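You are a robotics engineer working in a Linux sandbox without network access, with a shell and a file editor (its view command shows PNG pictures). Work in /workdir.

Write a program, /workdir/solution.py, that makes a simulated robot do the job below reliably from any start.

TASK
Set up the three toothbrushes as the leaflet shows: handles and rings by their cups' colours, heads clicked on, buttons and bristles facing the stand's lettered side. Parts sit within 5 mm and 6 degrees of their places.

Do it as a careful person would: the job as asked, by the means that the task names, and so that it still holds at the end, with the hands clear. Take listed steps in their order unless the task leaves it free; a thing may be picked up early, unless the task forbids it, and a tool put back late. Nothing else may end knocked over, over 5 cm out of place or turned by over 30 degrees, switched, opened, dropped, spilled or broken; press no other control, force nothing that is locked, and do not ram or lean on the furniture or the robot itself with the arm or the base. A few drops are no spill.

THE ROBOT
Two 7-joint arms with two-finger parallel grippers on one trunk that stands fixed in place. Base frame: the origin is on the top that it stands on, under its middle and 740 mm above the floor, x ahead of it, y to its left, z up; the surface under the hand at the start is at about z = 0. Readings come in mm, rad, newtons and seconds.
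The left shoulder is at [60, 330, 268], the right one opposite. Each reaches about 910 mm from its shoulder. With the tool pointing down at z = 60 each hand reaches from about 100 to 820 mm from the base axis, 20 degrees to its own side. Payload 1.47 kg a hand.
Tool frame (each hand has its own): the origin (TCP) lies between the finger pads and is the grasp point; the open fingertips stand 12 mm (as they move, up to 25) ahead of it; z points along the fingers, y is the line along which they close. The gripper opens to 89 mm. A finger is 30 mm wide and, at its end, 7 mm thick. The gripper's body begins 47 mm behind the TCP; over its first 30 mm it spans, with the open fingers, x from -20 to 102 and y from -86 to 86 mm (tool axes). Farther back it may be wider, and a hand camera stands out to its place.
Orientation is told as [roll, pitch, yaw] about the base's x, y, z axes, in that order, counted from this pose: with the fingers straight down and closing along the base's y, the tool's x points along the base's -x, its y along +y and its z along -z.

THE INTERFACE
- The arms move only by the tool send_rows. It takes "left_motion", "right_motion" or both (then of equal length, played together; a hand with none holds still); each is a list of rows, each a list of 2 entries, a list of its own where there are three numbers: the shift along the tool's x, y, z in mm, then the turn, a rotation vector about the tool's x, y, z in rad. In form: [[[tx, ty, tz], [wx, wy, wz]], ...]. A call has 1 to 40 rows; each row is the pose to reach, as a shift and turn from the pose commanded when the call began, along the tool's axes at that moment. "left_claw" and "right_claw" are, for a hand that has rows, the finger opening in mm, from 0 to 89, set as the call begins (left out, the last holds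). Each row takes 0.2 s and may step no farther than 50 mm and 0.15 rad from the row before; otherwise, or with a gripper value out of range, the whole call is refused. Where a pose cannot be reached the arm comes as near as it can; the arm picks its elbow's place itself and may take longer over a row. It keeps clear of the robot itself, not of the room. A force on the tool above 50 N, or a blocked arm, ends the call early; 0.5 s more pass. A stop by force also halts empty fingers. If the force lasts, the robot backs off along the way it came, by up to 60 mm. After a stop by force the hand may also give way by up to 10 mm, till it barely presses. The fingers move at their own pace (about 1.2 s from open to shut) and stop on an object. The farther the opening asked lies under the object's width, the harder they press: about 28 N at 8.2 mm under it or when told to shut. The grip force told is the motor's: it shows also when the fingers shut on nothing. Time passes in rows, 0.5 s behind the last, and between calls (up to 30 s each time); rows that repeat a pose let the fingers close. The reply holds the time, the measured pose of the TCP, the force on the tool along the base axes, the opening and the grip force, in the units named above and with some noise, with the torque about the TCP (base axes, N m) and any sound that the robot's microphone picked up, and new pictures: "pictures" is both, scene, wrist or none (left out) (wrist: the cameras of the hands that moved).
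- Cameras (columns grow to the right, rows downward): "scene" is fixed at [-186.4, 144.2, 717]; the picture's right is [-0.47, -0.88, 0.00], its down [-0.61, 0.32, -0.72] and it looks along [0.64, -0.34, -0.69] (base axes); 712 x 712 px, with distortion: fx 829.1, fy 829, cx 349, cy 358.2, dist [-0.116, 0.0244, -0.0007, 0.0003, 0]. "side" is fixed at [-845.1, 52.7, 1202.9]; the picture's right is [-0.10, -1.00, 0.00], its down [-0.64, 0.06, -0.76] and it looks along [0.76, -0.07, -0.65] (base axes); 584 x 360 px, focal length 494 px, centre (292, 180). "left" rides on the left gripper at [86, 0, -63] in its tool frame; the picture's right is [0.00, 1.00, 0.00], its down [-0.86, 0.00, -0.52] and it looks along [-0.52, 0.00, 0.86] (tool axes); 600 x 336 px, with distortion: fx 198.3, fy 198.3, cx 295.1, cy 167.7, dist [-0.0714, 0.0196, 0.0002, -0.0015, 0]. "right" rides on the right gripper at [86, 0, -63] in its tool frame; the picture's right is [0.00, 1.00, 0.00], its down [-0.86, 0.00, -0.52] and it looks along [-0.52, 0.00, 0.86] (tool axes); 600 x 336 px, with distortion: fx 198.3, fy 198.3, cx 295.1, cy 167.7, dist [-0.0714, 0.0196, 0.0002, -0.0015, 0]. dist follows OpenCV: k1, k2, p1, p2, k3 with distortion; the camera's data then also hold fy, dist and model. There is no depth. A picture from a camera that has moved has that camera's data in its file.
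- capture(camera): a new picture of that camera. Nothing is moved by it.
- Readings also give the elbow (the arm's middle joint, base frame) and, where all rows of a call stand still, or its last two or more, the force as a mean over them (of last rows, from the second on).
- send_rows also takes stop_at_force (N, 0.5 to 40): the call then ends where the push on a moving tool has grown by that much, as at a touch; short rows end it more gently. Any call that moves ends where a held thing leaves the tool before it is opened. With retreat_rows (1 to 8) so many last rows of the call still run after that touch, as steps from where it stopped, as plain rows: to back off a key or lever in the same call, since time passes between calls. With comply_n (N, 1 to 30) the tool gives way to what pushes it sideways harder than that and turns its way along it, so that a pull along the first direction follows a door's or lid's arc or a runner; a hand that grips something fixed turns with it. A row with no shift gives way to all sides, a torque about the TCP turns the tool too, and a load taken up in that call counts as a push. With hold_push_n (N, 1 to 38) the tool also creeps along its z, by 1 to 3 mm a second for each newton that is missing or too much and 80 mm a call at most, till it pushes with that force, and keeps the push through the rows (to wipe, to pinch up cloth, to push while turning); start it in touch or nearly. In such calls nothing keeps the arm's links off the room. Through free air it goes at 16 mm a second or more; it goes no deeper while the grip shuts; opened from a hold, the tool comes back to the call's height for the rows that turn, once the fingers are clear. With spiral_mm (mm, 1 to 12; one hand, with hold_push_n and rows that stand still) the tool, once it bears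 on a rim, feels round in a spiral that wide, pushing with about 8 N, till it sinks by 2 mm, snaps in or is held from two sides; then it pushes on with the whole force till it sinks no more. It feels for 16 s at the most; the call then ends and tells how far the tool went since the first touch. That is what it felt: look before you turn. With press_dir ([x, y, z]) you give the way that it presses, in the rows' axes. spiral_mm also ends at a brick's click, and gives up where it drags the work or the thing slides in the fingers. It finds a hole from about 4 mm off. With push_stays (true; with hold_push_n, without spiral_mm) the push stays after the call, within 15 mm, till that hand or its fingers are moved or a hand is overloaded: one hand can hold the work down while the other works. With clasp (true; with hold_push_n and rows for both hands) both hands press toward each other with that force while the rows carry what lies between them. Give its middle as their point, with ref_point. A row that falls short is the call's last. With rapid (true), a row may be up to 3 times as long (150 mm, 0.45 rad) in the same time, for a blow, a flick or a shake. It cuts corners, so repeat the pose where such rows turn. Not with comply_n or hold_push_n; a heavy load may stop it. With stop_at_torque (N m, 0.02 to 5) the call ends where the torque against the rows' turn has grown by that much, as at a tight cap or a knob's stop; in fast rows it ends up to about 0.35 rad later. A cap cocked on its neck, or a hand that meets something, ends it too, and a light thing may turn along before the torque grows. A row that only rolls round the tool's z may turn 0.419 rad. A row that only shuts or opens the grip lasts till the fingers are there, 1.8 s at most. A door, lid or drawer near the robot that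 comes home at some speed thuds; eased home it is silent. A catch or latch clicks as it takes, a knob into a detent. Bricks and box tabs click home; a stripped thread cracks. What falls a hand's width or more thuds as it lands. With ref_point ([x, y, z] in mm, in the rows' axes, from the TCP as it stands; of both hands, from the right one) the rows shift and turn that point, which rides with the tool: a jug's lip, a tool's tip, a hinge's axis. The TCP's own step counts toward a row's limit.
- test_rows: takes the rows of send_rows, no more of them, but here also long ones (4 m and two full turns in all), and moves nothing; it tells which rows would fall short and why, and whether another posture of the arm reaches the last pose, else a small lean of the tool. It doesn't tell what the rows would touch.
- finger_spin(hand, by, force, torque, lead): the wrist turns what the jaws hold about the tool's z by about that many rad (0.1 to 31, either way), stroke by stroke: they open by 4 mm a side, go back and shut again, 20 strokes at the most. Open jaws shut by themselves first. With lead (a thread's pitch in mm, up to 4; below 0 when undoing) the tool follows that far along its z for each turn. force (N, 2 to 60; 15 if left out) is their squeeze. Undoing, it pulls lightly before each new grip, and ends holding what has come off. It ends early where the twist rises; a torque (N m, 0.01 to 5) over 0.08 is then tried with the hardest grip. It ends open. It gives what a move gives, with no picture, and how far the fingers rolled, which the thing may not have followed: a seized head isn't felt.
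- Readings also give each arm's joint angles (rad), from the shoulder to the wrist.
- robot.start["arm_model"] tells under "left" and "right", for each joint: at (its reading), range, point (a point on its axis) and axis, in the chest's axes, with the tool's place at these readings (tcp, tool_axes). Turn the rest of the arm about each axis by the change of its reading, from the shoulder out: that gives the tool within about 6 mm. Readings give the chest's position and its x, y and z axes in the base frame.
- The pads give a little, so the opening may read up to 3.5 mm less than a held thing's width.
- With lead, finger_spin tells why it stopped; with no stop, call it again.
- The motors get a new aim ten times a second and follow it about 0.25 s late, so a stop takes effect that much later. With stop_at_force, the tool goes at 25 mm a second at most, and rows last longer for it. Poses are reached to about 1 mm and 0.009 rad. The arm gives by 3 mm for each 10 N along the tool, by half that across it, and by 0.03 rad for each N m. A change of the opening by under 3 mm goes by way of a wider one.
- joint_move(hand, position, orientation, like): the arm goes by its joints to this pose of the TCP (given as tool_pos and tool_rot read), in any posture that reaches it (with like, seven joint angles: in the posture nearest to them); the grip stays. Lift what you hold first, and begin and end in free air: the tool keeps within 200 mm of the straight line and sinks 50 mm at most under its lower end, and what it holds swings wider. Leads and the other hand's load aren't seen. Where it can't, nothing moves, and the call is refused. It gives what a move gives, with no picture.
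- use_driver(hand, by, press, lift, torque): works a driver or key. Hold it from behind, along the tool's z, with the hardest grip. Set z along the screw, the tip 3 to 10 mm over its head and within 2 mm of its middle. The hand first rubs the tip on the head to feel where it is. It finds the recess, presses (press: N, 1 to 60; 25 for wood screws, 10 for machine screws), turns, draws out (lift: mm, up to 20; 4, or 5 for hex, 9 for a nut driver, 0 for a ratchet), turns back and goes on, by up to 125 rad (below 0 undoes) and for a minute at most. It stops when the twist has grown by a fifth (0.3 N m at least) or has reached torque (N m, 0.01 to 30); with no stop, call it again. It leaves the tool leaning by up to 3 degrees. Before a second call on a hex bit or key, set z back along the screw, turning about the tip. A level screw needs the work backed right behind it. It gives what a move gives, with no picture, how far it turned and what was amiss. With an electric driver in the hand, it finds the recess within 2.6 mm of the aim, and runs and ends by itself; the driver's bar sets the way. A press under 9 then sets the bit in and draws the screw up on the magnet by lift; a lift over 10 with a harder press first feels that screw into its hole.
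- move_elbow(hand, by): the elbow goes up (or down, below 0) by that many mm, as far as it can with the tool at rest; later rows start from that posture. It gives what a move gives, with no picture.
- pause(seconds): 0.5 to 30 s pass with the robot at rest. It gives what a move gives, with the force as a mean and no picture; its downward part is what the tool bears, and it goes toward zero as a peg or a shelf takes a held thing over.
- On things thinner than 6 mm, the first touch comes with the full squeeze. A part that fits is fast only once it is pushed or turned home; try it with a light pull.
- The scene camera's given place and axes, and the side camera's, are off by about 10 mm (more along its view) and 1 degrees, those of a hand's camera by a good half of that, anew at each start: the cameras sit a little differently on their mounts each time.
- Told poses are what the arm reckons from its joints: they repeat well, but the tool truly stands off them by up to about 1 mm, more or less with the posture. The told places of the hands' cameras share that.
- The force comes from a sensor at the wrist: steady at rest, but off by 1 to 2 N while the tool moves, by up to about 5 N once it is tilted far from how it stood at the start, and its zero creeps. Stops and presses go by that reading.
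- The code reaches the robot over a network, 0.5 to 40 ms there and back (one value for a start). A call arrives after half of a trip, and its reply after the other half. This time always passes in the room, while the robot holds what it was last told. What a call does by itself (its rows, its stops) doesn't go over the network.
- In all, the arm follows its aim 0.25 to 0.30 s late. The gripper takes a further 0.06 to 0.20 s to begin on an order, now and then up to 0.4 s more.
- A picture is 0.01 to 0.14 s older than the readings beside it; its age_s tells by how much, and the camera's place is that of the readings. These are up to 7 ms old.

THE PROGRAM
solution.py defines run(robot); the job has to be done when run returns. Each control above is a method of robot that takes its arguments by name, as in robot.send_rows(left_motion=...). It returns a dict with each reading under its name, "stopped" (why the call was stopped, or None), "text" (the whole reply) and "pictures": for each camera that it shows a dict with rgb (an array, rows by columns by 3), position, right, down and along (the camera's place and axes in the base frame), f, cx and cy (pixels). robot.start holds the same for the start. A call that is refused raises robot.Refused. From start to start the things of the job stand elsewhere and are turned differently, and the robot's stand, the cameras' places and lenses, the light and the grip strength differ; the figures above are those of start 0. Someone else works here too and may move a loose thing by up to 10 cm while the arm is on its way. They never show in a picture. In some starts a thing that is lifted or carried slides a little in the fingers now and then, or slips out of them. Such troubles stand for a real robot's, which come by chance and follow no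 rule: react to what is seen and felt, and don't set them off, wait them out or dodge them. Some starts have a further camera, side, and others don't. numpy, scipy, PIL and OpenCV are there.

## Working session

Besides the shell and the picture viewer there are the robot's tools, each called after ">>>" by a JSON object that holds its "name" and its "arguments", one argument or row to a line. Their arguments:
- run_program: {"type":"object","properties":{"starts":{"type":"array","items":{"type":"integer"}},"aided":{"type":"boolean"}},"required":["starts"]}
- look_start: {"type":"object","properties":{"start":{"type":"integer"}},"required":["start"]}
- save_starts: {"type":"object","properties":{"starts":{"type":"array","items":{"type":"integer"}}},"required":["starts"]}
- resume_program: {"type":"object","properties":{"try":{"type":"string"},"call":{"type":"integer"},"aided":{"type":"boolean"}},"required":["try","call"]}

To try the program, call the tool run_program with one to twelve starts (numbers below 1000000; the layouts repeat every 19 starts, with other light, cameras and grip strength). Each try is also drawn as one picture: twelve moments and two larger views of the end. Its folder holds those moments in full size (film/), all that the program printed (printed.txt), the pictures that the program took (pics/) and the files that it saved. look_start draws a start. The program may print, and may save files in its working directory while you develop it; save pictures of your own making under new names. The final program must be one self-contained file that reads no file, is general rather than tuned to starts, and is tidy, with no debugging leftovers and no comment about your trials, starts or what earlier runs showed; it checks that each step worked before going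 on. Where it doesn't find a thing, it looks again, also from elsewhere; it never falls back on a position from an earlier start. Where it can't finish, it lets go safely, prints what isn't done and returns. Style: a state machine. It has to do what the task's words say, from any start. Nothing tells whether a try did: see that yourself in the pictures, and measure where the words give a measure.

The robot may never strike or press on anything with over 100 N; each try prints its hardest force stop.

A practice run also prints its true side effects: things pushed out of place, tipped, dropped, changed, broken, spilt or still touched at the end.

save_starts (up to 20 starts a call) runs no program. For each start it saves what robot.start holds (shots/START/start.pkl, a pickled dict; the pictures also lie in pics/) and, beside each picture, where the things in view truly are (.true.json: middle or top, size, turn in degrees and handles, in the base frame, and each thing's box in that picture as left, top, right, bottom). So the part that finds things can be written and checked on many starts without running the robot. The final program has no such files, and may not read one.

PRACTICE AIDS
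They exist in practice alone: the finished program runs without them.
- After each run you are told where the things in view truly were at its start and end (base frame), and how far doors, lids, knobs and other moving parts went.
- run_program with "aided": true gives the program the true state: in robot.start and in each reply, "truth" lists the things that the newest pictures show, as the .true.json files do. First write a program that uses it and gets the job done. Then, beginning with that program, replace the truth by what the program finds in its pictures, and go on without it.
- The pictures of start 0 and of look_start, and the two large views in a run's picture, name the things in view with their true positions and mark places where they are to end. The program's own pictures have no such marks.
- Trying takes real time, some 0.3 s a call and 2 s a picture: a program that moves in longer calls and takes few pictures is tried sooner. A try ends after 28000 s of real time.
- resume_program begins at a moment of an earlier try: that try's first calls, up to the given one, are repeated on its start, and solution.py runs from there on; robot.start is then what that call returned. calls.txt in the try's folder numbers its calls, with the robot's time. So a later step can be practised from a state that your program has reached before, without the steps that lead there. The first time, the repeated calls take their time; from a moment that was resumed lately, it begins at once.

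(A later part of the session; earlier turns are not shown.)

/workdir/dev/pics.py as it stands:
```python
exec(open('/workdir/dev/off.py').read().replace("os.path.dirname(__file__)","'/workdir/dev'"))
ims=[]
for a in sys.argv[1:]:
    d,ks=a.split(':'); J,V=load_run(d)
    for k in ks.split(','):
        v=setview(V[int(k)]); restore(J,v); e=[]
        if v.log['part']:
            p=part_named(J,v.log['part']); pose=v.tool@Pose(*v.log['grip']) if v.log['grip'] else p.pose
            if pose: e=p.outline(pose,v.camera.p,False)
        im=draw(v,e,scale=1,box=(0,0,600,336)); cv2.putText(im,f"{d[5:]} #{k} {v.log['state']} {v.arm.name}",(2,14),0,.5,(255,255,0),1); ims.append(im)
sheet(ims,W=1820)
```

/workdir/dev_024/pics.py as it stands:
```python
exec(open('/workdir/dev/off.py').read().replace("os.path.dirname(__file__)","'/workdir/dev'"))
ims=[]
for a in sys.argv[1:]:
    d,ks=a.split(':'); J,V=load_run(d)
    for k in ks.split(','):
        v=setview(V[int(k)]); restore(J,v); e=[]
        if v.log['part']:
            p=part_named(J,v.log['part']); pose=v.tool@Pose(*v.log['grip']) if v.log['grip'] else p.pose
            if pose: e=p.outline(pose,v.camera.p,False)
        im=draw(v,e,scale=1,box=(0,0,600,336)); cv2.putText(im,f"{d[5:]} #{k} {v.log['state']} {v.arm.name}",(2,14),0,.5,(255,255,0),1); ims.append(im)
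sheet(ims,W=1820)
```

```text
truly, at the end (base frame, mm): charging stand middle [345.0, 186.0, 17.0], turned -179.0 degrees; pink toothbrush handle middle [422.0, 181.0, 91.0], turned -179.0 degrees; pink ring middle [422.0, 181.0, 150.0], turned 68.0 degrees; yellow toothbrush handle middle [345.0, 179.0, 91.0], turned -179.0 degrees; yellow ring middle [345.0, 178.0, 150.0], turned -38.0 degrees; teal toothbrush handle middle [269.0, 178.0, 91.0], turned -178.0 degrees; teal ring middle [269.0, 178.0, 150.0], turned 16.0 degrees; brush head middle [345.0, 180.0, 194.0], turned -178.0 degrees; brush head middle [422.0, 182.0, 194.0], turned -179.0 degrees; brush head middle [269.0, 179.0, 194.0], turned -179.0 degrees
..............................................................................................................................................................................................................................................................................................................................................................................................................................................................................................................................................................................................................................................................................................................................................................................................................................................................................................................................................................................................................................................................................................................................................................................................................................................................................................................................................................................................................................................................................................................................................................................................................................................................................................................................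....................................................................................................................................................................................................................................................................................................................................................................................................................................................................................................................................................................................................................................................................................................................................................................................................
pictures 79 troubles 1 done 9 drops 1 tests 170 51 165 real 1379

start 28: the program ran to its end; ended at 794 s after 554 calls; force stops 0; side effects: none; picture: runs/025_start28/film.png
truly, at the start (base frame, mm): charging stand middle [363.0, -204.0, 17.0], turned -53.0 degrees; pink toothbrush handle middle [233.0, 42.0, 88.0], turned -15.0 degrees; pink ring middle [467.0, -375.0, 4.0], turned 19.0 degrees; yellow toothbrush handle middle [283.0, -7.0, 88.0], turned -70.0 degrees; yellow ring middle [182.0, -93.0, 4.0], turned -45.0 degrees; teal toothbrush handle middle [184.0, 92.0, 88.0], turned -35.0 degrees; teal ring middle [283.0, -313.0, 4.0], turned -30.0 degrees; brush head middle [557.0, -284.0, 52.0], turned -65.0 degrees; brush head middle [600.0, -327.0, 52.0], turned -30.0 degrees; brush head middle [643.0, -369.0, 52.0], turned -10.0 degrees; leaflet middle [527.0, -12.0, 133.0], turned -45.0 degrees
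truly, at the end (base frame, mm): charging stand middle [363.0, -204.0, 17.0], turned -53.0 degrees; pink toothbrush handle middle [323.0, -138.0, 91.0], turned -54.0 degrees; pink ring middle [323.0, -138.0, 150.0], turned 172.0 degrees; yellow toothbrush handle middle [369.0, -200.0, 91.0], turned -55.0 degrees; yellow ring middle [369.0, -200.0, 150.0], turned -52.0 degrees; teal toothbrush handle middle [414.0, -261.0, 91.0], turned -53.0 degrees; teal ring middle [413.0, -261.0, 150.0], turned 102.0 degrees; brush head middle [368.0, -201.0, 194.0], turned -52.0 degrees; brush head middle [412.0, -262.0, 194.0], turned -53.0 degrees; brush head middle [321.0, -139.0, 194.0], turned -53.0 degrees; leaflet middle [527.0, -12.0, 133.0], turned -45.0 degrees
............................................................................................................................................................................................................................................................................................................................................................................................................................................................................................................................................................................................................................................................................................................................................................................................................................................................................................................................................................................................................................................................................................................................................................................................................................................................................................................................................................................................................................................................................................................................................................................................................................................................................................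.......................................................................................................................................................................................................................................................................................................................................................................................................................................................................................................................................................................................................................................................................................................................................................................................................................................
pictures 67 troubles 2 done 9 drops 1 tests 125 15 99 real 1144

start 29: the program ran to its end; ended at 392 s after 192 calls; force stops 0; side effects: none; picture: runs/025_start29/film.png
truly, at the start (base frame, mm): charging stand middle [333.0, -100.0, 17.0], turned -60.0 degrees; pink toothbrush handle middle [163.0, 113.0, 88.0], turned -15.0 degrees; pink ring middle [399.0, -298.0, 4.0], turned -14.0 degrees; yellow toothbrush handle middle [212.0, 64.0, 88.0], turned -70.0 degrees; yellow ring middle [217.0, -149.0, 4.0], turned 109.0 degrees; teal toothbrush handle middle [113.0, 163.0, 88.0], turned -35.0 degrees; teal ring middle [231.0, -289.0, 4.0], turned -174.0 degrees; brush head middle [486.0, -213.0, 52.0], turned -65.0 degrees; brush head middle [529.0, -256.0, 52.0], turned -30.0 degrees; brush head middle [572.0, -299.0, 52.0], turned -10.0 degrees; leaflet middle [475.0, 48.0, 133.0], turned -41.0 degrees
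truly, at the end (base frame, mm): charging stand middle [333.0, -100.0, 17.0], turned -60.0 degrees; pink toothbrush handle middle [301.0, -32.0, 91.0], turned -59.0 degrees; pink ring middle [399.0, -298.0, 4.0], turned -14.0 degrees; yellow toothbrush handle middle [340.0, -97.0, 91.0], turned -60.0 degrees; yellow ring middle [217.0, -149.0, 4.0], turned 109.0 degrees; teal toothbrush handle middle [113.0, 163.0, 88.0], turned -35.0 degrees; teal ring middle [231.0, -289.0, 4.0], turned -174.0 degrees; brush head middle [486.0, -213.0, 52.0], turned -65.0 degrees; brush head middle [529.0, -256.0, 52.0], turned -30.0 degrees; brush head middle [572.0, -299.0, 52.0], turned -10.0 degrees; leaflet middle [475.0, 48.0, 133.0], turned -41.0 degrees
........................................................................................................................................................................................................................................................................................................................................................................................................................................................................................................................................................................................................................................................................................................................................................................................................................................................................................................................................................................................................................................................................................................................................................................................................................................................................................................................................................................................................................................................................................................................................................................................................................................................................................................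.............................................................................................................................................................................................................................................................................................................................................................................................................................................................................................................................................................................................................................................................................................................................................................................................................................
pictures 26 troubles 12 done 2 drops 0 tests 35 0 36 real 675

start 30: the program ran to its end; ended at 578 s after 404 calls; force stops 0; side effects: none; picture: runs/025_start30/film.png
truly, at the start (base frame, mm): charging stand middle [398.0, -138.0, 17.0], turned -37.0 degrees; pink toothbrush handle middle [269.0, 78.0, 88.0], turned -15.0 degrees; pink ring middle [290.0, -230.0, 4.0], turned 74.0 degrees; yellow toothbrush handle middle [318.0, 28.0, 88.0], turned -70.0 degrees; yellow ring middle [241.0, -195.0, 4.0], turned -163.0 degrees; teal toothbrush handle middle [219.0, 127.0, 88.0], turned -35.0 degrees; teal ring middle [397.0, -301.0, 4.0], turned -104.0 degrees; brush head middle [592.0, -248.0, 52.0], turned -65.0 degrees; brush head middle [636.0, -291.0, 52.0], turned -30.0 degrees; brush head middle [678.0, -334.0, 52.0], turned -10.0 degrees; leaflet middle [700.0, -124.0, 133.0], turned -45.0 degrees
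truly, at the end (base frame, mm): charging stand middle [398.0, -138.0, 17.0], turned -37.0 degrees; pink toothbrush handle middle [341.0, -87.0, 91.0], turned -36.0 degrees; pink ring middle [341.0, -87.0, 150.0], turned 143.0 degrees; yellow toothbrush handle middle [402.0, -133.0, 91.0], turned -39.0 degrees; yellow ring middle [403.0, -134.0, 150.0], turned 105.0 degrees; teal toothbrush handle middle [463.0, -179.0, 91.0], turned -37.0 degrees; teal ring middle [463.0, -179.0, 150.0], turned -94.0 degrees; brush head middle [401.0, -135.0, 194.0], turned -37.0 degrees; brush head middle [462.0, -180.0, 194.0], turned -37.0 degrees; brush head middle [340.0, -88.0, 194.0], turned -37.0 degrees
...........................................................................................................................................................................................................................................................................................................................................................................................................................................................................................................................................................................................................................................................................................................................................................................................................................................................................................................................................................................................................................................................................................................................................................................................................................................................................................................................................................................................................................................................................................................................................................................................................................................................................................................................................................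...........................................................................................................................................................................................................................................................................................................................................................................................................................................................................................................................................................................................................................................................................................................................................................................
pictures 58 troubles 0 done 9 drops 0 tests 84 0 74 real 881

start 31: the program ran to its end; ended at 830 s after 608 calls; force stops 0; side effects: none; picture: runs/025_start31/film.png
truly, at the start (base frame, mm): charging stand middle [458.0, -207.0, 17.0], turned -67.0 degrees; pink toothbrush handle middle [269.0, 7.0, 88.0], turned -15.0 degrees; pink ring middle [349.0, -271.0, 4.0], turned -145.0 degrees; yellow toothbrush handle middle [318.0, -42.0, 88.0], turned -70.0 degrees; yellow ring middle [187.0, -232.0, 4.0], turned -174.0 degrees; teal toothbrush handle middle [219.0, 57.0, 88.0], turned -35.0 degrees; teal ring middle [321.0, -234.0, 4.0], turned 85.0 degrees; brush head middle [592.0, -319.0, 52.0], turned -65.0 degrees; brush head middle [636.0, -362.0, 52.0], turned -30.0 degrees; brush head middle [678.0, -405.0, 52.0], turned -10.0 degrees; leaflet middle [639.0, -93.0, 133.0], turned -49.0 degrees
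truly, at the end (base frame, mm): charging stand middle [458.0, -207.0, 17.0], turned -67.0 degrees; pink toothbrush handle middle [434.0, -133.0, 91.0], turned -67.0 degrees; pink ring middle [435.0, -133.0, 150.0], turned -127.0 degrees; yellow toothbrush handle middle [464.0, -205.0, 91.0], turned -71.0 degrees; yellow ring middle [464.0, -205.0, 150.0], turned 61.0 degrees; teal toothbrush handle middle [494.0, -274.0, 91.0], turned -68.0 degrees; teal ring middle [493.0, -274.0, 150.0], turned -176.0 degrees; brush head middle [462.0, -206.0, 194.0], turned -66.0 degrees; brush head middle [433.0, -134.0, 194.0], turned -67.0 degrees; brush head middle [572.0, -361.0, 7.0], turned -107.0 degrees; leaflet middle [639.0, -93.0, 133.0], turned -49.0 degrees
............................................................................................................................................................................................................................................................................................................................................................................................................................................................................................................................................................................................................................................................................................................................................................................................................................................................................................................................................................................................................................................................................................................................................................................................................................................................................................................................................................................................................................................................................................................................................................................................................................................................................................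.....................................................................................................................................................................................................................................................................................................................................................................................................................................................................................................................................................................................................................................................................................................................................................................................................................................
pictures 75 troubles 12 done 8 drops 1 tests 162 48 136 real 1229

start 32: the program ran to its end; ended at 576 s after 399 calls; force stops 0; side effects: none; picture: runs/025_start32/film.png
truly, at the start (base frame, mm): charging stand middle [390.0, -155.0, 17.0], turned -25.0 degrees; pink toothbrush handle middle [233.0, 42.0, 88.0], turned -15.0 degrees; pink ring middle [490.0, -294.0, 4.0], turned 122.0 degrees; yellow toothbrush handle middle [283.0, -7.0, 88.0], turned -70.0 degrees; yellow ring middle [172.0, -335.0, 4.0], turned -73.0 degrees; teal toothbrush handle middle [184.0, 92.0, 88.0], turned -35.0 degrees; teal ring middle [317.0, -265.0, 4.0], turned 120.0 degrees; brush head middle [557.0, -284.0, 52.0], turned -65.0 degrees; brush head middle [600.0, -327.0, 52.0], turned -30.0 degrees; brush head middle [643.0, -369.0, 52.0], turned -10.0 degrees; leaflet middle [564.0, 20.0, 133.0], turned -46.0 degrees
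truly, at the end (base frame, mm): charging stand middle [390.0, -155.0, 17.0], turned -25.0 degrees; pink toothbrush handle middle [324.0, -117.0, 91.0], turned -24.0 degrees; pink ring middle [324.0, -117.0, 150.0], turned -17.0 degrees; yellow toothbrush handle middle [393.0, -151.0, 91.0], turned -25.0 degrees; yellow ring middle [393.0, -150.0, 150.0], turned 162.0 degrees; teal toothbrush handle middle [462.0, -181.0, 91.0], turned -26.0 degrees; teal ring middle [462.0, -181.0, 150.0], turned -8.0 degrees; brush head middle [393.0, -152.0, 194.0], turned -25.0 degrees; brush head middle [324.0, -119.0, 194.0], turned -25.0 degrees; brush head middle [462.0, -183.0, 194.0], turned -25.0 degrees; leaflet middle [564.0, 20.0, 133.0], turned -46.0 degrees
..............................................................................................................................................................................................................................................................................................................................................................................................................................................................................................................................................................................................................................................................................................................................................................................................................................................................................................................................................................................................................................................................................................................................................................................................................................................................................................................................................................................................................................................................................................................................................................................................................................................................................................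........................................................................................................................................................................................................................................................................................................................................................................................................................................................................................................................................................................................................................................................................................................................................................................................................................................
pictures 56 troubles 0 done 9 drops 0 tests 80 0 73 real 880

start 33: the program ran to its end; ended at 629 s after 471 calls; force stops 0; side effects: none; picture: runs/025_start33/film.png
truly, at the start (base frame, mm): charging stand middle [430.0, 109.0, 17.0], turned -80.0 degrees; pink toothbrush handle middle [445.0, 365.0, 88.0], turned -60.0 degrees; pink ring middle [142.0, 63.0, 4.0], turned 93.0 degrees; yellow toothbrush handle middle [445.0, 295.0, 88.0], turned -115.0 degrees; yellow ring middle [374.0, 267.0, 4.0], turned -167.0 degrees; teal toothbrush handle middle [445.0, 435.0, 88.0], turned -80.0 degrees; teal ring middle [209.0, 232.0, 4.0], turned 104.0 degrees; brush head middle [443.0, -94.0, 52.0], turned -110.0 degrees; brush head middle [443.0, -155.0, 52.0], turned -75.0 degrees; brush head middle [444.0, -216.0, 52.0], turned -55.0 degrees; leaflet middle [631.0, 109.0, 133.0], turned -88.0 degrees
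truly, at the end (base frame, mm): charging stand middle [430.0, 109.0, 17.0], turned -80.0 degrees; pink toothbrush handle middle [424.0, 184.0, 91.0], turned -79.0 degrees; pink ring middle [424.0, 185.0, 150.0], turned -37.0 degrees; yellow toothbrush handle middle [436.0, 109.0, 91.0], turned -80.0 degrees; yellow ring middle [436.0, 110.0, 150.0], turned 163.0 degrees; teal toothbrush handle middle [449.0, 34.0, 91.0], turned -81.0 degrees; teal ring middle [450.0, 34.0, 150.0], turned 174.0 degrees; brush head middle [434.0, 109.0, 194.0], turned -80.0 degrees; brush head middle [422.0, 184.0, 194.0], turned -81.0 degrees; brush head middle [448.0, 34.0, 194.0], turned -80.0 degrees
.....................................................................................................................................................................................................................................................................................................................................................................................................................................................................................................................................................................................................................................................................................................................................................................................................................................................................................................................................................................................................................................................................................................................................................................................................................................................................................................................................................................................................................................................................................................................................................................................................................................................................................................................................................................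..............................................................................................................................................................................................................................................................................................................................................................................................................................................................................................................................................................................................................................................................................................................................................................
pictures 54 troubles 0 done 9 drops 0 tests 135 48 120 real 969
```

```bash
cd /workdir && f(){ grep -v '^\.\.\.\.' runs/$1/printed.txt | cut -c1-170; }; echo == 24; f 025_start24 | sed -n '/locate pink handle/,$p' | head -42; echo == 29; f 025_start29 | sed -n '/locate teal handle/,$p' | head -14; echo == 26;  f 025_start26 | sed -n '/locate head for the yel/,$p' | head -75 | grep -v 'STANDING+'
```

```text
== 24
[195s/336] locate pink handle
    #19 pink handle STANDING a=1.00 d=[ 4.  -1.3  0. ] err [0.1 1.6 0.1] yaw -30.0 tilt 0.5/0
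    #19 pink handle STANDING+ a=1.00 d=[-0.3  0.5  0. ] err [0.1 1.7 0.1] yaw -14.9 tilt 0.8/0
locate (pink handle): no hand can look at it
[206s/352] recover pink handle
[214s/361] search pink handle
    find [] False
    find [] False
    find [20, 21] [124.7 151.4  88. ] err [-2.3  3.4 -0. ] yaw -30.0 tilt 0.3/0
[227s/380] locate pink handle
    #22 pink handle STANDING a=1.00 d=[ 2.1 -1.1  0. ] err [0.3 1.6 0. ] yaw -30.1 tilt 0.7/0
    #22 pink handle STANDING+ a=0.90 d=[-0.7  0.5  0. ] err [0.  1.7 0. ] yaw -18.9 tilt 1.1/0
[238s/397] pick pink handle
    hover right [40. 24.] 130.0 roll 2.48 unreachable 0
    #23 pink handle STANDING a=0.98 d=[-0.6 -1.7  0.1] err [-0.8  0.3  0.1] yaw -18.8 tilt 0.8/0
    #23 pink handle STANDING+ a=0.99 d=[ 0.2 -1.8  0.1] err [-0.7 -0.7  0.2] yaw -0.7 tilt 0.4/0
[266s/434] locate pink handle
[266s/434] pick pink handle
    hover left [-90. -24.] 130.0 roll 2.5 unreachable 0
    #24 pink handle STANDING a=1.00 d=[0.1 2.7 0. ] err [-0.1  1.4  0.3] yaw -0.8 tilt 0.9/0
[293s/463] carry pink handle
carry (pink handle): it slipped out of the fingers
[294s/465] recover pink handle
[302s/474] search pink handle
    find [25, 26, 27] [60.3 60.3 55. ] err [-1.7 -0.7  1. ] yaw -20.1 tilt 59.6/58
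[334s/519] locate pink handle
    #28 pink handle LYING x1 a=0.83 at [65.6 63.2 58. ] err [3.6 2.2 4. ] yaw -18.7 tilt 57.5/59
    #29 pink handle LYING x2 a=0.76 at [60.9 59.  56.2] err [-1.1 -2.   2.2] yaw -19.8 tilt 60.3/59
[348s/539] pick pink handle
pick (pink handle): no hand can get at it
[358s/555] recover pink handle
[365s/561] locate pink handle
[365s/561] pick pink handle
pick (pink handle): no hand can get at it
[370s/571] recover pink handle
[377s/577] locate pink handle
[377s/577] pick pink handle
pick (pink handle): no hand can get at it
[383s/586] recover pink handle
[389s/592] locate pink handle
[389s/592] pick pink handle
pick (pink handle): no hand can get at it
== 29
[243s/427] locate teal handle
    #24 teal handle STANDING a=1.00 d=[1.1 1.  0. ] err [0.4 1.2 0. ] yaw -10.0 tilt 0.2/0
    #24 teal handle STANDING+ a=1.00 d=[-0.5 -0.5  0. ] err [0.2 1.  0. ] yaw -0.2 tilt 0.0/0
[248s/433] pick teal handle
    hover right [-40. -12.] 130.0 roll -2.16 unreachable 0
    #25 teal handle STANDING a=1.00 d=[-0.1 -0.3  0. ] err [0.2 0.8 0.1] yaw -0.2 tilt 0.1/0
    #25 teal handle STANDING+ a=1.00 d=[-0.1 -0.1  0. ] err [0.1 0.7 0.1] yaw 0.4 tilt 0.2/0
[259s/447] carry teal handle
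[259s/447] place teal handle
place (teal handle): there is no way to its place
[259s/448] recover teal handle
[259s/453] place teal handle
place (teal handle): there is no way to its place
[259s/462] recover teal handle
== 26
[587s/819] locate head for the yellow handle
    #51 head for the yel STANDING a=1.00 d=[-0.6  1.6  0. ] err [ 0.6 -0.3 -0.4] yaw 20.0 tilt 0.2/0
[596s/828] pick head for the yellow handle
    hover right [ 0. 24.] 57.0 roll 2.62 unreachable 0
    #52 head for the yel STANDING a=1.00 d=[ 0.2 -1.   0. ] err [ 0.4 -0.9 -0.4] yaw 0.1 tilt 0.2/0
[608s/841] carry head for the yellow handle
carry (head for the yellow handle): it slipped out of the fingers
[610s/845] recover head for the yellow handle
[617s/850] search head for the yellow handle
    find [53, 54, 55] [ 472.3 -136.1    8.3] err [-4.7 -2.1 -0.2] yaw 17.5 tilt 90.4/92
[634s/874] inspect yellow ring
    #56 yellow handle IN_CUP+ a=0.91 d=[ 0.1  0.2 -0. ] err [-0.9  0.1 -0.1] yaw -0.1 tilt 0.2/0
    seated True right askew [-0.5] False
[647s/886] locate head for the yellow handle
    #57 head for the yel LYING x1 a=0.72 at [ 475.9 -134.1    8.1] err [-1.1 -0.1 -0.3] yaw 18.3 tilt 90.0/92
    #58 head for the yel LYING x2 a=0.85 at [ 475.2 -134.3    8.6] err [-1.8 -0.3  0.1] yaw 18.0 tilt 91.3/92
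[665s/907] pick head for the yellow handle
    hover right [200.  30.] 12.0 roll 1.03 unreachable 0
    #59 head for the yel LYING x3 a=0.91 at [ 476.1 -134.1    8. ] err [-0.9 -0.1 -0.4] yaw 18.5 tilt 90.3/92
[680s/925] place head for the yellow handle
    #60 head for the yel GRIPPED a=0.91 d=[ 0.3  0.4 -0.6] err [-2.7 -0.8 -1. ] yaw 11.1 tilt 90.9/92
    grip [ 0.5 -0.4  0.4] [0.8 1.  0. ] err [-2.7 -0.8 -1. ] yaw 11.1 tilt 90.9/92
    push True [-0.4  0.3 -0.7] gap 15.5
[704s/962] locate head for the yellow handle
    #61 head for the yel LYING x1 a=1.00 at [ 226.2 -101.1    8.1] err [-0.8 -2.1 -0.3] yaw 16.4 tilt 90.1/92
    #62 head for the yel LYING x2 a=1.00 at [ 226.1 -100.5    7.7] err [-0.9 -1.5 -0.7] yaw 17.8 tilt 91.2/92
[720s/980] pick head for the yellow handle
    hover right [180.  30.] 50.0 roll 0.45 unreachable 0
    #63 head for the yel LYING x3 a=1.00 at [ 226.1 -100.5    7.8] err [-0.9 -1.5 -0.7] yaw 17.8 tilt 91.0/92
[736s/999] place head for the yellow handle
    #64 head for the yel GRIPPED a=0.33 d=[-0.8 -0.6 -0. ] err [ 0.7 -1.2 -0.4] yaw -84.9 tilt 0.5/0
    grip [0. 0. 0.] [0. 0. 0.] err [ 1.2 -0.8 -0.4] yaw -84.9 tilt 0.3/0
    push True [ 0.3 -0.2 -0.6] gap 7.1
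[758s/1029] locate head for the yellow handle
locate (head for the yellow handle): no hand can look at it
[801s/1095] recover head for the yellow handle
[806s/1099] search head for the yellow handle
    find [] False
    find [] False
    find [] False
    find [65, 66, 67] [ 103.6 -485.8    8. ] err [-532.4 -194.8  -45.5] yaw 89.1 tilt 89.8/0
[833s/1138] inspect yellow ring
    #68 yellow handle IN_CUP+ a=0.88 d=[ 0.3  0.1 -0. ] err [ 0.7  0.4 -0.1] yaw -1.3 tilt 0.2/0
    seated True left askew [-0.8] False
[851s/1159] locate head for the yellow handle
    #69 head for the yel LYING x1 a=0.36 at [  99.4 -488.     4.1] err [-536.9 -196.8  -49.3] yaw 75.7 tilt 100.0/0
    #70 head for the yel LYING x1 a=0.39 at [  93.4 -486.1    5.4] err [-542.8 -195.   -48. ] yaw 81.1 tilt 101.0/0
    #71 head for the yel LYING x1 a=0.42 at [  96.5 -487.1    3.6] err [-539.7 -196.   -49.8] yaw 83.2 tilt 100.8/0
    find [69, 70, 71] [  53.2 -385.6    8.1] err [-582.8  -94.6  -45.3] yaw 111.1 tilt 90.5/0
[871s/1183] locate head for the yellow handle
locate (head for the yellow handle): no hand can look at it
[871s/1184] recover head for the yellow handle
[880s/1191] search head for the yellow handle
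    find [72, 73, 74] [ 652.9 -265.7   39.5] err [ 15.8  24.3 -12.5] yaw -15.0 tilt 0.1/0
[902s/1219] inspect yellow ring
    #75 yellow handle IN_CUP+ a=0.89 d=[-0.   0.2 -0. ] err [-0.8  0.  -0.1] yaw -0.4 tilt 0.2/0
    seated True right askew [-0.8] False
[916s/1232] locate head for the yellow handle
    #76 head for the yel STANDING a=0.25 d=[-1.5 -0.1 -0. ] err [ 14.3  24.2 -12.5] yaw -15.0 tilt 0.1/0
    #77 head for the yel STANDING a=0.50 d=[-3.6 -7.3 -0. ] err [ 12.2  17.  -12.5] yaw -15.0 tilt 0.0/0
    #78 head for the yel STANDING a=0.83 d=[ -7.8 -13.4  -0. ] err [  8.1  10.9 -12.5] yaw -15.0 tilt 0.1/0
    #79 head for the yel STANDING a=0.00 d=[0. 0. 0.] err [  8.1  10.9 -12.5] yaw -15.0 tilt 0.1/0
    #80 head for the yel STANDING a=0.06 d=[-2.4  4.1  0. ] err [  5.7  15.  -12.5] yaw -15.0 tilt 0.1/0
    #81 head for the yel STANDING a=0.17 d=[-6.3  1.8  0. ] err [  1.7  12.7 -12.5] yaw -15.0 tilt 0.1/0
    find [79, 80, 81] [ 625.6 -289.7   51.5] err [-11.4   0.3  -0.5] yaw -15.0 tilt 0.1/0
[944s/1271] locate head for the yellow handle
    #82 head for the yel STANDING a=1.00 d=[10.3 -0.1  0. ] err [-1.1  0.2 -0.5] yaw -15.0 tilt 0.1/0
    #83 head for the yel STANDING a=1.00 d=[10.2  1.   0. ] err [-1.2  1.3 -0.5] yaw -15.0 tilt 0.1/0
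    #84 head for the yel STANDING a=1.00 d=[9.9 1.6 0. ] err [-1.5  2.  -0.5] yaw -15.0 tilt 0.1/0
    find [82, 83, 84] [ 657.3 -268.6   26.4] err [ 21.4  22.6 -27. ] yaw 163.0 tilt 83.1/0
[963s/1296] locate head for the yellow handle
    #85 head for the yel LYING x1 a=0.39 at [ 656.1 -265.2   30.5] err [ 20.2  26.  -23. ] yaw 169.2 tilt 81.2/0
    #86 head for the yel LYING x1 a=0.36 at [ 652.2 -266.3    8.1] err [ 16.1  24.7 -45.3] yaw 161.5 tilt 90.1/0
```

```bash
cd /workdir && f(){ grep -v '^\.\.\.\.' runs/$1/printed.txt | cut -c1-170; }; f 025_start26 | tail -42 | grep -v '    #' | head -30; echo == 31; f 025_start31 | sed -n '/locate head for the teal/,$p' | head -50 | grep -v 'STANDING+'; python3 dev/pics.py runs/025_start24:24,25,28 runs/025_start26:57,64,66 runs/025_start31:-1,-2,-4
```

```text
      ! 1128.4 heard: snap
    push True [2.4 1.  0.8] gap 11.2
[1133s/1485] inspect head for the pink handle
    seated True right askew [0.6, -1.8] True
[1135s/1490] locate head for the teal handle
[1145s/1500] pick head for the teal handle
    hover right [0. 0.] 57.0 roll 2.14 unreachable 0
[1156s/1513] carry head for the teal handle
    grip [-1.3 -0.5 -0.5] [ 0.5 -0.2  0. ] err [-1.4  0.2  0.6] yaw 1.4 tilt 0.5/1
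[1164s/1525] place head for the teal handle
    grip [ 0.2  0.2 -0.2] [-0.1  0.  -0. ] err [-1.4 -0.3  0.3] yaw 1.4 tilt 0.2/0
      ! 1180.5 heard: snap
    push True [2.3 1.8 1.1] gap 11.2
[1185s/1565] inspect head for the teal handle
    seated True right askew [2.4, 0.4] True
[1208s/1593] inspect head for the teal handle
    seated True right askew [2.2, -1.6] True
[1211s/1598] inspect head for the pink handle
    seated True right askew [0.8, -1.4] True
[1214s/1603] finish head for the pink handle
Not done: yellow ring, head for the yellow handle.
pictures 110 troubles 9 done 7 drops 0 tests 177 0 150 real 1608
== 31
[563s/935] locate head for the teal handle
    #51 head for the tea STANDING a=0.94 d=[ 1.2 -2.8  0. ] err [-0.9  1.4 -0.4] yaw -35.0 tilt 0.1/0
[579s/950] pick head for the teal handle
    hover right [0. 0.] 57.0 roll 1.62 unreachable 0
    #52 head for the tea STANDING a=0.83 d=[-0.2  0.1  0. ] err [-0.4  1.2 -0.4] yaw -1.8 tilt 0.2/0
[590s/963] carry head for the teal handle
      ! 592.5 stopped in row 8 (right hand): the held thing left the tool; the commanded pose is now the measured one
carry (head for the teal handle): stopped in row 8 (right hand): the held thing left the tool; the commanded pose is now the measured one
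[592s/966] recover head for the teal handle
[599s/971] search head for the teal handle
    find [53, 54, 55] [ 653.9 -442.6   17.6] err [-1.  -2.4  1.2] yaw -57.2 tilt 97.0/104
[615s/992] inspect teal ring
    #56 teal handle IN_CUP+ a=0.86 d=[ 0.  -0.1 -0. ] err [-1.1  0.  -0.1] yaw 0.6 tilt 0.3/0
    seated True right askew [-1.4] False
[630s/1007] locate head for the teal handle
    #57 head for the tea LYING x1 a=0.94 at [ 660.1 -442.7    8.3] err [ 5.1 -2.7 -8.2] yaw -61.9 tilt 90.9/104
    #58 head for the tea LYING x2 a=1.00 at [ 655.4 -441.3   15.7] err [ 0.7 -1.1 -0.8] yaw -56.7 tilt 103.0/104
[654s/1034] pick head for the teal handle
    hover right [  0. -55.] 50.0 roll -2.24 unreachable 0
    #59 head for the tea LYING x3 a=1.00 at [ 655.5 -441.4   15.4] err [ 0.8 -1.2 -1. ] yaw -56.7 tilt 103.4/104
[678s/1060] place head for the teal handle
      ! 680.1 heard: thud
place (head for the teal handle): something fell
[680s/1064] recover head for the teal handle
[687s/1070] search head for the teal handle
    find [60, 61, 62] [ 569.2 -361.8    8.1] err [-2.8 -0.8 -0.3] yaw -15.2 tilt 90.6/92
[705s/1096] inspect teal ring
    #63 teal handle IN_CUP+ a=0.86 d=[ 0.1 -0.1  0. ] err [-1.2  0.1 -0.1] yaw 0.6 tilt 0.4/0
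    seated True right askew [-1.3] False
[714s/1104] locate head for the teal handle
    #64 head for the tea LYING x1 a=1.00 at [ 570.2 -361.6    8.2] err [-1.8 -0.6 -0.3] yaw -16.2 tilt 90.4/92
    #65 head for the tea LYING x2 a=1.00 at [ 570.1 -361.8    8. ] err [-1.8 -0.8 -0.4] yaw -15.4 tilt 91.5/92
[735s/1131] pick head for the teal handle
pick (head for the teal handle): no hand can get at it
[735s/1131] recover head for the teal handle
[742s/1137] inspect teal ring
    #66 teal handle IN_CUP+ a=0.85 d=[ 0.1 -0.1 -0. ] err [-0.9 -0.  -0.1] yaw 0.9 tilt 0.4/0
    seated True right askew [-1.0] False
[746s/1142] locate head for the teal handle
[746s/1142] pick head for the teal handle
pick (head for the teal handle): no hand can get at it
[746s/1143] recover head for the teal handle
[753s/1148] inspect teal ring
    #67 teal handle IN_CUP+ a=0.85 d=[-0.1  0.1 -0. ] err [-1.2 -0.  -0.1] yaw 1.5 tilt 0.4/0
    seated True right askew [-0.4] False
[756s/1152] locate head for the teal handle
[756s/1152] pick head for the teal handle
pick (head for the teal handle): no hand can get at it
```

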